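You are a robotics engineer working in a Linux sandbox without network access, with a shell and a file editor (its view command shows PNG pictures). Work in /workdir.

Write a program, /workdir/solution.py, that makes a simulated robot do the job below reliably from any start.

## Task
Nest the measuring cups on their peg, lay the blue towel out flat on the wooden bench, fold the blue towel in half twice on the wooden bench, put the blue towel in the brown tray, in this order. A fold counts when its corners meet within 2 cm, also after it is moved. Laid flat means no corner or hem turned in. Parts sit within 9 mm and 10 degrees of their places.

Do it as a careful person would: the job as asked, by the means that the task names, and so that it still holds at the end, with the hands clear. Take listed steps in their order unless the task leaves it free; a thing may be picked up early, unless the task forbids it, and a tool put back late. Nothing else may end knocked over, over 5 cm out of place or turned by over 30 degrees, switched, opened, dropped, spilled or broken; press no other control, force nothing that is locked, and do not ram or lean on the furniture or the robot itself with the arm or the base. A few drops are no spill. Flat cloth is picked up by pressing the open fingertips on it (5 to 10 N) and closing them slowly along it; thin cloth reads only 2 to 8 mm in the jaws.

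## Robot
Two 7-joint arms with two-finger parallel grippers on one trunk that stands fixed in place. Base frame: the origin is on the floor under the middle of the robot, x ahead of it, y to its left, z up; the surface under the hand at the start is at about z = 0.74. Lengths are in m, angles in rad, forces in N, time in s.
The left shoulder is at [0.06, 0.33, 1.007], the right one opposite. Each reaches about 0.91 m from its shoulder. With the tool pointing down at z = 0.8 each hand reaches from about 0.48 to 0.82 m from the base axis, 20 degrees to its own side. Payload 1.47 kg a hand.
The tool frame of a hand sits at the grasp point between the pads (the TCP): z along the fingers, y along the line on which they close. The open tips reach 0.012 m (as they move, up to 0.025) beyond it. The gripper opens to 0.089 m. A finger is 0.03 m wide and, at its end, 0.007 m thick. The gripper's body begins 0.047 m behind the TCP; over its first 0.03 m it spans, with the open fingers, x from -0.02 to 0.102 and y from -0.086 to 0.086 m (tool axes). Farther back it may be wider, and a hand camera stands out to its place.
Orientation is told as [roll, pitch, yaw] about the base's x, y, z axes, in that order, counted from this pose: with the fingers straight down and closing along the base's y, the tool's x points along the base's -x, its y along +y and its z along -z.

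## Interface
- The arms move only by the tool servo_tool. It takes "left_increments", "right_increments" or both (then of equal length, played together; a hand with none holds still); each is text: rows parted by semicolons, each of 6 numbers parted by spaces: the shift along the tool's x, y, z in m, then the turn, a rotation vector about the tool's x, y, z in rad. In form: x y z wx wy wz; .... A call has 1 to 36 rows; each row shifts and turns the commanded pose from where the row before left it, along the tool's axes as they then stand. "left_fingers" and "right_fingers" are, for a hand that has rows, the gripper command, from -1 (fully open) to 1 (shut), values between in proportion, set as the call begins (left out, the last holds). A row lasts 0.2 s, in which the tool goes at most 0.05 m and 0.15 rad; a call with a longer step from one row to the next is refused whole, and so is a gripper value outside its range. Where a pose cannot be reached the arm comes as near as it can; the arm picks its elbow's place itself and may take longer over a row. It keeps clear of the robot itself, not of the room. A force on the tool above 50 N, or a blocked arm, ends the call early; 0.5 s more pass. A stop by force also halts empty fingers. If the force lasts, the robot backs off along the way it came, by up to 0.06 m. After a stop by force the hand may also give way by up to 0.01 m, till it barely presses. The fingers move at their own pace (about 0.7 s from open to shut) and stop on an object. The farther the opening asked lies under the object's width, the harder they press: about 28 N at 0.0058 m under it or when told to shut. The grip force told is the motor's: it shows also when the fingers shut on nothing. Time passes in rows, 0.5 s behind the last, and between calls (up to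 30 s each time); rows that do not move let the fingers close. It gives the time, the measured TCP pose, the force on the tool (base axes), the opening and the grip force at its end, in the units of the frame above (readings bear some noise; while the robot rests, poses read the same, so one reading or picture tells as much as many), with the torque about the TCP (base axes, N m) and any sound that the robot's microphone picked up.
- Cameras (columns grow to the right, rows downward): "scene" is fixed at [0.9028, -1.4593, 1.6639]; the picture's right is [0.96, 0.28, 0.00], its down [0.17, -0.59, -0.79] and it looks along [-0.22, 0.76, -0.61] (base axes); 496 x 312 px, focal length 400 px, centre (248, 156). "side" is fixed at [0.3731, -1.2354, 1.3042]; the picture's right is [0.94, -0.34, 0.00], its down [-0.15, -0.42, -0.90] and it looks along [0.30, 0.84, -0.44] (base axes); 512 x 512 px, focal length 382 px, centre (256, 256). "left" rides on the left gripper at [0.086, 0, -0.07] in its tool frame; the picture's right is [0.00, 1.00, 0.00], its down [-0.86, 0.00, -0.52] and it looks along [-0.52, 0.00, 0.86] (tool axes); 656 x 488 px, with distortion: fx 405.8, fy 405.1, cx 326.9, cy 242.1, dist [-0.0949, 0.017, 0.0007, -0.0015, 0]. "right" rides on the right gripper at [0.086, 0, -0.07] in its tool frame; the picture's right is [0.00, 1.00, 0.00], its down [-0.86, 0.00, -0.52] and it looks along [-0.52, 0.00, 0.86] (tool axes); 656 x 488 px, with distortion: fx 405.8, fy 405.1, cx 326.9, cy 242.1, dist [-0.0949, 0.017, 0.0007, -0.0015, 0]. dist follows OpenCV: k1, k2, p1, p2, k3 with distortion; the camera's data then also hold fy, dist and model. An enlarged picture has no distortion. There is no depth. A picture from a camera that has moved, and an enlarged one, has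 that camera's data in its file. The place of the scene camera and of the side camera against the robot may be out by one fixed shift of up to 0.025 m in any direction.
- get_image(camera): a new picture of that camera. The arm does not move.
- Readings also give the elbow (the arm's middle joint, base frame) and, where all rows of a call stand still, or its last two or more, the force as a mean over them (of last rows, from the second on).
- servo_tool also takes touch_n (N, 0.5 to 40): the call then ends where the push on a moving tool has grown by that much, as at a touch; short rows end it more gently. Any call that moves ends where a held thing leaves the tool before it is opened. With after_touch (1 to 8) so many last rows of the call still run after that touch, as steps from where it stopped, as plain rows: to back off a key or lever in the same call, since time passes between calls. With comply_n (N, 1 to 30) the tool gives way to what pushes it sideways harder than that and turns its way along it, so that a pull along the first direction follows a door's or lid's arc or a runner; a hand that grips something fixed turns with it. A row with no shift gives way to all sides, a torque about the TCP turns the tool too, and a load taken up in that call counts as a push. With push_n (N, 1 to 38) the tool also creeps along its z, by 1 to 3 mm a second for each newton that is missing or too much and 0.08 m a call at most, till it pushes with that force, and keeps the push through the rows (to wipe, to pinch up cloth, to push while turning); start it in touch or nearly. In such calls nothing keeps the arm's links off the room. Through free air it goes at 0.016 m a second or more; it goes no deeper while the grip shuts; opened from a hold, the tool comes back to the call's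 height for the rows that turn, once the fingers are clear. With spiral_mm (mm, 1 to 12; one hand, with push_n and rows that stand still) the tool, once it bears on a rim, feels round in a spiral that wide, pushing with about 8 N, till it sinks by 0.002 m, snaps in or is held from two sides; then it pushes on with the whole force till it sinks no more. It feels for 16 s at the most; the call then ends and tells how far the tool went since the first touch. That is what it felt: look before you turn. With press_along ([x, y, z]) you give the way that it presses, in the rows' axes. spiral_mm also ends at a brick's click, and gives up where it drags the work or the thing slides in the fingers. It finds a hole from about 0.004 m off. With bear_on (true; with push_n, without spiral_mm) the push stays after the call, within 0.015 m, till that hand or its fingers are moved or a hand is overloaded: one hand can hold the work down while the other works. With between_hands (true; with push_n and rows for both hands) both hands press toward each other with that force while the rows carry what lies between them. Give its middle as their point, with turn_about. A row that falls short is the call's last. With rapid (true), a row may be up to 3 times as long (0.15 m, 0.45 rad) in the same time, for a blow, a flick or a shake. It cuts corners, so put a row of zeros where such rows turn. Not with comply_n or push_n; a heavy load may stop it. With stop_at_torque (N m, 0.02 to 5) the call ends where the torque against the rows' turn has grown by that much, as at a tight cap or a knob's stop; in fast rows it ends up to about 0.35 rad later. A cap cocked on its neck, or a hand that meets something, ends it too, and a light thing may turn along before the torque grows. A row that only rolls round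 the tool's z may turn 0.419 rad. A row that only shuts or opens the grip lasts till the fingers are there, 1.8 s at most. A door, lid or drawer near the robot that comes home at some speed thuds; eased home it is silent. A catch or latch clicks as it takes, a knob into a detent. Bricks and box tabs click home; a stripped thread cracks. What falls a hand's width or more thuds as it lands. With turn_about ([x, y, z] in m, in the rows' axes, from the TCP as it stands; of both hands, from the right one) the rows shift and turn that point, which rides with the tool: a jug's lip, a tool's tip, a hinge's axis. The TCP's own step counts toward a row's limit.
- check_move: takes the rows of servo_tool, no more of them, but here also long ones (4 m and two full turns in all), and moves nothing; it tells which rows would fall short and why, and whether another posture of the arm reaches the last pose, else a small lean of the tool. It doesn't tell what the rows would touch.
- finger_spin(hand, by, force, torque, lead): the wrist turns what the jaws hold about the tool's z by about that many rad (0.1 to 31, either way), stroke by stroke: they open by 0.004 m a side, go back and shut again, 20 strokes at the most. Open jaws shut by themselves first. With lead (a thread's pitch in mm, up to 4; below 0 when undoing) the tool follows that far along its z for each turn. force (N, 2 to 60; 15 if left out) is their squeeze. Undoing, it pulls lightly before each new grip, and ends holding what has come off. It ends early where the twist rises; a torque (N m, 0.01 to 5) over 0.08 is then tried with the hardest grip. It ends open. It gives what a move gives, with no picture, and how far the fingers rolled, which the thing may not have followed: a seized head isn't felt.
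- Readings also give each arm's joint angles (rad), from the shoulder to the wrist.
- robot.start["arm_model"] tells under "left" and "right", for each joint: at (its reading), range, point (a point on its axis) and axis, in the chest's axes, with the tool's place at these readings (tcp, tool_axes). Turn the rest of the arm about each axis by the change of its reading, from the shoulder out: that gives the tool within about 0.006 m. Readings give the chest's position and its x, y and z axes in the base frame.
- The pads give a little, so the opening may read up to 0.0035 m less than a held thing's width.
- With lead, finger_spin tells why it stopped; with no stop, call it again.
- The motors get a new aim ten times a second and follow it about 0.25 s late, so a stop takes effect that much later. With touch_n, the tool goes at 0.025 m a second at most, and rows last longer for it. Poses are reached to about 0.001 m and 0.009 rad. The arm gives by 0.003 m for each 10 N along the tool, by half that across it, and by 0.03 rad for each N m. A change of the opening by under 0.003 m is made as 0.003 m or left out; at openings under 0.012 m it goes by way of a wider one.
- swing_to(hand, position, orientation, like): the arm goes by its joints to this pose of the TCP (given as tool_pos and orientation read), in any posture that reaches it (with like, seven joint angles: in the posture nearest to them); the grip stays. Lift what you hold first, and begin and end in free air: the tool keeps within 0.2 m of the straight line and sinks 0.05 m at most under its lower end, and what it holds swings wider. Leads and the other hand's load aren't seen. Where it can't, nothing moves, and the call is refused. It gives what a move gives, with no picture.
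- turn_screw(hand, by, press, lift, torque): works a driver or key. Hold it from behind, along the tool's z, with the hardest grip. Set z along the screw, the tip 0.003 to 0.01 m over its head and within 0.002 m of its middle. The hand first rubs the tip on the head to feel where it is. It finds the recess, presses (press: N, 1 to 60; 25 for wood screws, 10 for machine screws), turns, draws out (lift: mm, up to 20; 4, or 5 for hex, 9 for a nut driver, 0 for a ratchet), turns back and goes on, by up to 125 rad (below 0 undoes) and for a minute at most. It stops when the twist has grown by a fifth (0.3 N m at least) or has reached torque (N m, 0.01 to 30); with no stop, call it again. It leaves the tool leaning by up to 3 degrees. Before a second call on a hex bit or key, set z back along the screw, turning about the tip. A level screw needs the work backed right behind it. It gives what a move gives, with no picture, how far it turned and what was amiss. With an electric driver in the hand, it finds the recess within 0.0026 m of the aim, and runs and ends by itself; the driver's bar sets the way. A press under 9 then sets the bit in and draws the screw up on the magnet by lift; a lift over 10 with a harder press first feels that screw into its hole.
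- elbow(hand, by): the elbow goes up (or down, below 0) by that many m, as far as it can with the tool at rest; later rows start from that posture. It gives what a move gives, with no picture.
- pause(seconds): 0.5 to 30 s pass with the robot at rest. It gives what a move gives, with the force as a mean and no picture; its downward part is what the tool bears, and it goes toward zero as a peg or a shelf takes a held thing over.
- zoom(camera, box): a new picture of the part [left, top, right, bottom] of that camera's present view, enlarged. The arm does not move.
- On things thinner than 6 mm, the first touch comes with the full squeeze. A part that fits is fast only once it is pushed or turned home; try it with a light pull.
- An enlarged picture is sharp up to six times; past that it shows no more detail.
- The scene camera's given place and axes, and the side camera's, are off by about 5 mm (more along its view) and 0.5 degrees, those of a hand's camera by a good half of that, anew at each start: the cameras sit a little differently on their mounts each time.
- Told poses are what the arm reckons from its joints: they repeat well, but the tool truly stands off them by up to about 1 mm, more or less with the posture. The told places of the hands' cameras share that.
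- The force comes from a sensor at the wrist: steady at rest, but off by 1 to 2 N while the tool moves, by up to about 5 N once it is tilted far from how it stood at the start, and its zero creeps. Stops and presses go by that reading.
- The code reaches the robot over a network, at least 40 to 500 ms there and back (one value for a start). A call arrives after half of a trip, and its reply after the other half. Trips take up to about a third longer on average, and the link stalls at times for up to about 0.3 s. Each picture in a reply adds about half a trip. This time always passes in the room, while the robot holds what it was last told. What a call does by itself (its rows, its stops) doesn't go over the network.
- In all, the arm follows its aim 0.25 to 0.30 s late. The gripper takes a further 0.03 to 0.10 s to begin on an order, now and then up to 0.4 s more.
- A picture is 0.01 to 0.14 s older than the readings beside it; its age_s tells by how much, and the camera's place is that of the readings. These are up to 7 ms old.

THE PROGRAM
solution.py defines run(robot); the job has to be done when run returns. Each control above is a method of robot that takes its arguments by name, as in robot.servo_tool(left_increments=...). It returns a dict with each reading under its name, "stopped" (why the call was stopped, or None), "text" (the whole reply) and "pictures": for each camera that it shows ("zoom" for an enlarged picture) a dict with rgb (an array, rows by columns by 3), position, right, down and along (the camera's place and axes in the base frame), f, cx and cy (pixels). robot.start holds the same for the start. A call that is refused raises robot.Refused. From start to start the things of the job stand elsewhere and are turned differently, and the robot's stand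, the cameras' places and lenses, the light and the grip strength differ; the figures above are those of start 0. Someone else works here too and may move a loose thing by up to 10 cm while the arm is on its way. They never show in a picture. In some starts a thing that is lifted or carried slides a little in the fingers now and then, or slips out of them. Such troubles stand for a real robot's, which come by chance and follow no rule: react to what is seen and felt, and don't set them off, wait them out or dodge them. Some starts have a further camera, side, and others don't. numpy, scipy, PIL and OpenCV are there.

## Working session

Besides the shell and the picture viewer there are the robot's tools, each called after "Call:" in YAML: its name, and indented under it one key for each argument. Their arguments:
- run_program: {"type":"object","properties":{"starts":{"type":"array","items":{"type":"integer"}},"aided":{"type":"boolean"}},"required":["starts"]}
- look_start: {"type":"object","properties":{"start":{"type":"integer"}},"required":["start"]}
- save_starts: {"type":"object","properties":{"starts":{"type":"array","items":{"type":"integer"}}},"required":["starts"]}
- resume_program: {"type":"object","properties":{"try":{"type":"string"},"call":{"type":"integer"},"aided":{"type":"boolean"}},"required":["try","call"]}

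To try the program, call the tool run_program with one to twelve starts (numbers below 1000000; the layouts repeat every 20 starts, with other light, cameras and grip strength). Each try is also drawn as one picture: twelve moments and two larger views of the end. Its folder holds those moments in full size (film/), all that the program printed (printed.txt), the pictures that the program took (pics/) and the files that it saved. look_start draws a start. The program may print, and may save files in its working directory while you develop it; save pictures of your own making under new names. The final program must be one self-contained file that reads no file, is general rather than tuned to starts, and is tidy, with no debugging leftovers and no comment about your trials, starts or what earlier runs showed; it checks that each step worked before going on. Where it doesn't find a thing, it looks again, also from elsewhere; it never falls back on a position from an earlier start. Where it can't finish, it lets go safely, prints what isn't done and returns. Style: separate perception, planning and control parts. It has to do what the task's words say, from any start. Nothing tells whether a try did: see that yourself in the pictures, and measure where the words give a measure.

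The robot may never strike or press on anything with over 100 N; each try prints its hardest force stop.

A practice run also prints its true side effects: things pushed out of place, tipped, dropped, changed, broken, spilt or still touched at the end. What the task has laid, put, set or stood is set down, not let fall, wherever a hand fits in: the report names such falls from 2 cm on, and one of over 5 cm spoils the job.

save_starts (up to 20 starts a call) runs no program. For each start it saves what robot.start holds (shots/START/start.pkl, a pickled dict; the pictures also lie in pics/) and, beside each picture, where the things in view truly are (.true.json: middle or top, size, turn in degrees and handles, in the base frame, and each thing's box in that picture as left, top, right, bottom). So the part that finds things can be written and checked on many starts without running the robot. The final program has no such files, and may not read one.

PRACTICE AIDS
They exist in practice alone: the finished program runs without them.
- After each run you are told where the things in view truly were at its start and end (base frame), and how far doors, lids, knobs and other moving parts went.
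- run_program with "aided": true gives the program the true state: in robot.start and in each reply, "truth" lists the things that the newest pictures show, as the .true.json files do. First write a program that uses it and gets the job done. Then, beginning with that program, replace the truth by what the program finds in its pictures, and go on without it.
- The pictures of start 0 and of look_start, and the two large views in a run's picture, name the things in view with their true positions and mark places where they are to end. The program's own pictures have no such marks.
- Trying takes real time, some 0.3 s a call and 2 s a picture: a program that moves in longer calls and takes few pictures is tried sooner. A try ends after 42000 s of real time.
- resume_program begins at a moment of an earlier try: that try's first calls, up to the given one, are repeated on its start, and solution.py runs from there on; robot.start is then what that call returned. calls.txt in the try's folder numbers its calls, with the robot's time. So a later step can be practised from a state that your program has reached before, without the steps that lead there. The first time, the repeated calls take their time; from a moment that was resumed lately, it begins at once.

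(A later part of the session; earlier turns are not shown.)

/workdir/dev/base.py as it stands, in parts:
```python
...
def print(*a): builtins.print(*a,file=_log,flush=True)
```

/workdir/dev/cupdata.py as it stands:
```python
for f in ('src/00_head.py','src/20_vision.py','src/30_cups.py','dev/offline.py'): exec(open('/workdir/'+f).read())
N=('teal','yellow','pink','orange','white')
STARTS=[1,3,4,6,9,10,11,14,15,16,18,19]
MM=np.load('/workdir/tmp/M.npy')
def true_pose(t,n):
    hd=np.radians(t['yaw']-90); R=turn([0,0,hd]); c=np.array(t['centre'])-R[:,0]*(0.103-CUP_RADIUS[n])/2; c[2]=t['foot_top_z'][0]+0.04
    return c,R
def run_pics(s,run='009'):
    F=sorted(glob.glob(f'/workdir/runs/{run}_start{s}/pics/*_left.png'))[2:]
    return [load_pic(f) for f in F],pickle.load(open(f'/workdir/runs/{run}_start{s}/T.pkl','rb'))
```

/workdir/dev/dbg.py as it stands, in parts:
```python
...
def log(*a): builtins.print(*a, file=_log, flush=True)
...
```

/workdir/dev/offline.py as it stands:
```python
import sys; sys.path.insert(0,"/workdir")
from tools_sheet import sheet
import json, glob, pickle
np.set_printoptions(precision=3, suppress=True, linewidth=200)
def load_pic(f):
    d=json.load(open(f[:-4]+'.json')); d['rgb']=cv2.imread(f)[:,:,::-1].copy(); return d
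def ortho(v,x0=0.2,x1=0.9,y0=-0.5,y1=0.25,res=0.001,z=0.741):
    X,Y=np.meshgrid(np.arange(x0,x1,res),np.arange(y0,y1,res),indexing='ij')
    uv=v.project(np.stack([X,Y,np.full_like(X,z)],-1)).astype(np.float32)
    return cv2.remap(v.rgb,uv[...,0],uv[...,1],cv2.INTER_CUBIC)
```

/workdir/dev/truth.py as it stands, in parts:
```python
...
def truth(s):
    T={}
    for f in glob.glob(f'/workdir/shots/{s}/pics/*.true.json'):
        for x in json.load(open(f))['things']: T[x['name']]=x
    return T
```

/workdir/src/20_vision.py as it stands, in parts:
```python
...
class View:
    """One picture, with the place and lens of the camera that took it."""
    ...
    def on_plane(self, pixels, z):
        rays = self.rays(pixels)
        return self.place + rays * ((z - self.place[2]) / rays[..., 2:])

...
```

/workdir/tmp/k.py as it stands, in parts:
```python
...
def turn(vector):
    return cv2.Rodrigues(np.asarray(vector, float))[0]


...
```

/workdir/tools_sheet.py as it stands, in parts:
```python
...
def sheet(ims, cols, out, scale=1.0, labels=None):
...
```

View /workdir/tmp/a.png

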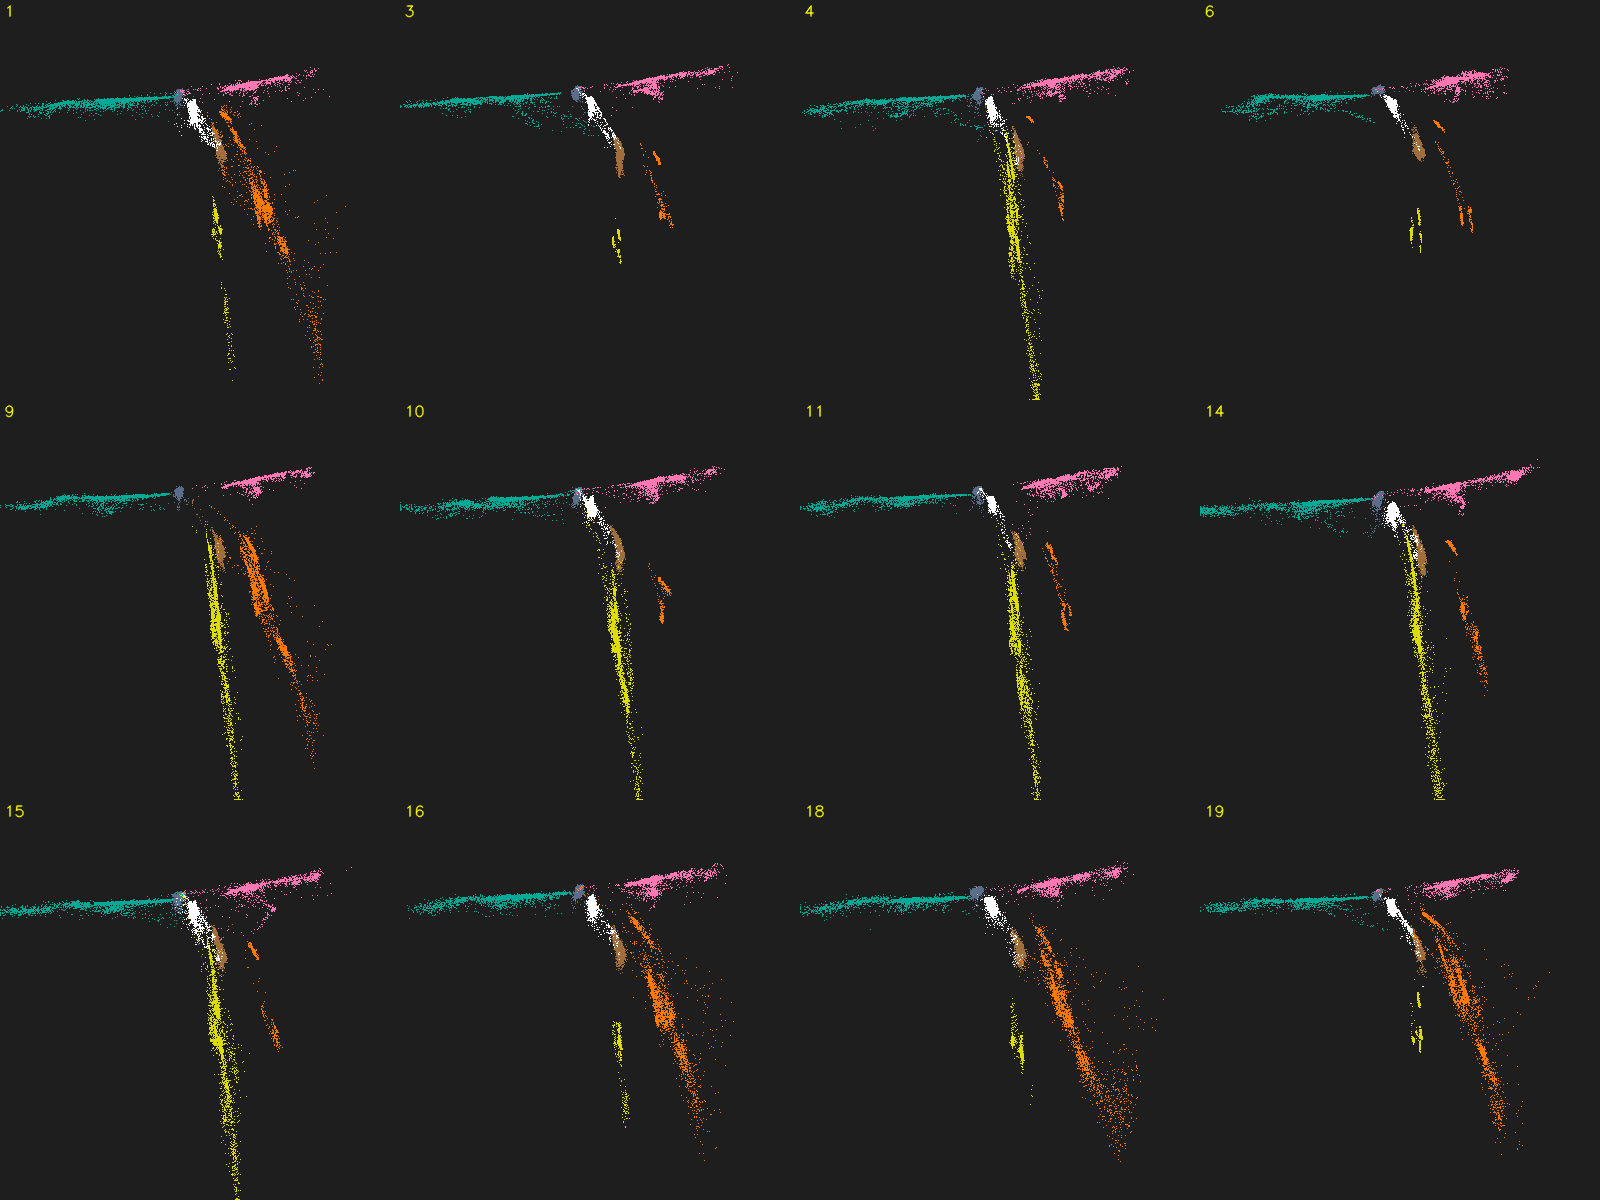

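```bash
cd /workdir; cat > dev/colours2.py <<'E'
exec(open('/workdir/dev/cupdata.py').read())
# towel / tray chroma from start pictures of the right hand
plots=[]
sys.path.insert(0,'/workdir/dev'); from truth import truth
for s in range(0,20):
    T=truth(s); pic=load_pic(f'/workdir/shots/{s}/pics/000_right.png'); v=View(pic,MM[2*s+1])
    img=cv2.GaussianBlur(v.rgb.astype(np.float32),(0,0),1.0); L=np.log(img+4); ch=np.dstack([L[...,0]-L[...,1],L[...,2]-L[...,1],L[...,1]])
    U,V=np.meshgrid(np.arange(656.),np.arange(488.)); G=v.on_plane(np.dstack([U,V]),0.75); free=~((V>300)&(abs(U-328)>110))
    wood=free&(G[...,0]>0.65)&(G[...,0]<0.95)&(abs(G[...,1]+0.25)<0.3)
    w=np.median(ch[wood],0); ch-=w
    b=T['linen tray']; q=(G-b['top'])@turn([0,0,np.radians(b['yaw'])]); tray=free&(abs(q[...,0])<0.1)&(abs(q[...,1])<0.13)
    tw=free&(np.linalg.norm(G[...,:2]-T['blue towel']['centre'][:2],axis=-1)<0.06)
    fl=free&(G[...,0]<0.15)
    fi=(V>400)&(V<450)&(abs(abs(U-328)-190)<15)
    pl=np.zeros((400,400,3),np.uint8)+30
    for m,col in ((fl,(90,90,90)),(fi,(0,255,0)),(wood,(60,110,160)),(tray,(50,60,200)),(tw,(255,200,150))):
        x=ch[m]; x=x[np.random.permutation(len(x))[:2500]]; u=np.clip((x[:,:2]*[1,-1]*140+[220,220]).astype(int),0,399); pl[u[:,1],u[:,0]]=col
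    x=ch[tw]; print(s,w,'tray',np.median(ch[tray],0) if tray.any() else '','white',np.median(x[x[:,1]<0.5],0),'blue',np.median(x[x[:,1]>0.7],0),'fing',np.median(ch[fi],0))
    plots.append(pl)
sheet(plots[:8],4,'/workdir/tmp/a.png',1.0)
E
rm tmp/a.png; python3 dev/colours2.py
```

```text
0 [ 0.216 -0.443  4.832] tray [ 0.145  0.154 -0.599] white [-0.249  0.407 -0.454] blue [-0.63   0.85  -1.067] fing [-0.074  0.169 -1.589]
1 [ 0.141 -0.377  5.229] tray [ 0.132  0.134 -0.479] white [-0.219  0.378  0.026] blue [-0.592  0.791 -0.872] fing [-0.115  0.225 -1.414]
2 [ 0.19  -0.432  5.089] tray [ 0.136  0.144 -0.551] white [-0.22   0.397  0.039] blue [-0.538  0.797 -0.625] fing [-0.088  0.19  -1.419]
3 [ 0.188 -0.468  4.904] tray [ 0.118  0.165 -0.721] white [-0.22   0.404  0.112] blue [-0.57   0.822 -0.572] fing [-0.102  0.168 -1.625]
4 [ 0.192 -0.459  4.886] tray [ 0.098  0.178 -0.616] white [-0.259  0.402 -0.394] blue [-0.613  0.823 -0.971] fing [-0.103  0.178 -1.383]
5 [ 0.179 -0.424  5.02 ] tray [ 0.148  0.138 -0.76 ] white [-0.219  0.399  0.002] blue [-0.546  0.8   -0.706] fing [-0.109  0.178 -1.414]
6 [ 0.266 -0.469  4.829] tray [ 0.108  0.175 -0.357] white [-0.284  0.417 -0.173] blue [-0.537  0.788 -0.554] fing [-0.217  0.355 -0.953]
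7 [ 0.205 -0.441  4.957] tray [ 0.152  0.131 -0.535] white [-0.231  0.39  -0.564] blue [-0.608  0.815 -0.828] fing [-0.083  0.141 -1.526]
8 [ 0.161 -0.409  5.157] tray [ 0.145  0.131 -0.643] white [-0.234  0.379 -0.442] blue [-0.582  0.794 -1.014] fing [-0.112  0.227 -1.621]
9 [ 0.181 -0.41   5.102] tray [ 0.14   0.152 -0.504] white [-0.227  0.396 -0.37 ] blue [-0.611  0.829 -0.987] fing [-0.129  0.246 -1.357]
10 [ 0.172 -0.39   4.85 ] tray [ 0.138  0.127 -0.529] white [-0.237  0.387 -0.178] blue [-0.606  0.804 -0.928] fing [-0.123  0.172 -1.572]
11 [ 0.205 -0.464  4.956] tray [ 0.138  0.154 -0.554] white [-0.25   0.396 -0.464] blue [-0.562  0.802 -1.046] fing [-0.174  0.353 -1.307]
12 [ 0.166 -0.36   5.182] tray [ 0.149  0.121 -0.472] white [-0.233  0.365 -0.447] blue [-0.605  0.789 -1.091] fing [-0.154  0.239 -1.436]
13 [ 0.192 -0.442  4.744] tray [ 0.132  0.152 -0.532] white [-0.236  0.404  0.008] blue [-0.536  0.795 -0.781] fing [-0.135  0.252 -1.563]
14 [ 0.126 -0.398  4.942] tray [ 0.135  0.137 -0.586] white [-0.23   0.395 -0.12 ] blue [-0.635  0.835 -0.996] fing [-0.138  0.259 -1.592]
15 [ 0.175 -0.423  5.025] tray [ 0.143  0.135 -0.65 ] white [-0.212  0.388  0.104] blue [-0.589  0.819 -0.58 ] fing [-0.129  0.201 -1.504]
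16 [ 0.248 -0.474  5.043] tray [ 0.143  0.148 -0.646] white [-0.219  0.393 -0.237] blue [-0.529  0.787 -0.942] fing [-0.088  0.204 -1.353]
17 [ 0.21  -0.468  4.913] tray [ 0.134  0.152 -0.677] white [-0.222  0.406  0.152] blue [-0.59   0.836 -0.524] fing [-0.072  0.17  -1.429]
18 [ 0.197 -0.451  4.766] tray [ 0.139  0.162 -0.581] white [-0.244  0.419 -0.409] blue [-0.632  0.851 -1.153] fing [-0.113  0.233 -1.565]
19 [ 0.218 -0.455  5.006] tray [ 0.141  0.14  -0.527] white [-0.244  0.401 -0.314] blue [-0.553  0.795 -1.073] fing [-0.121  0.19  -1.568]
```

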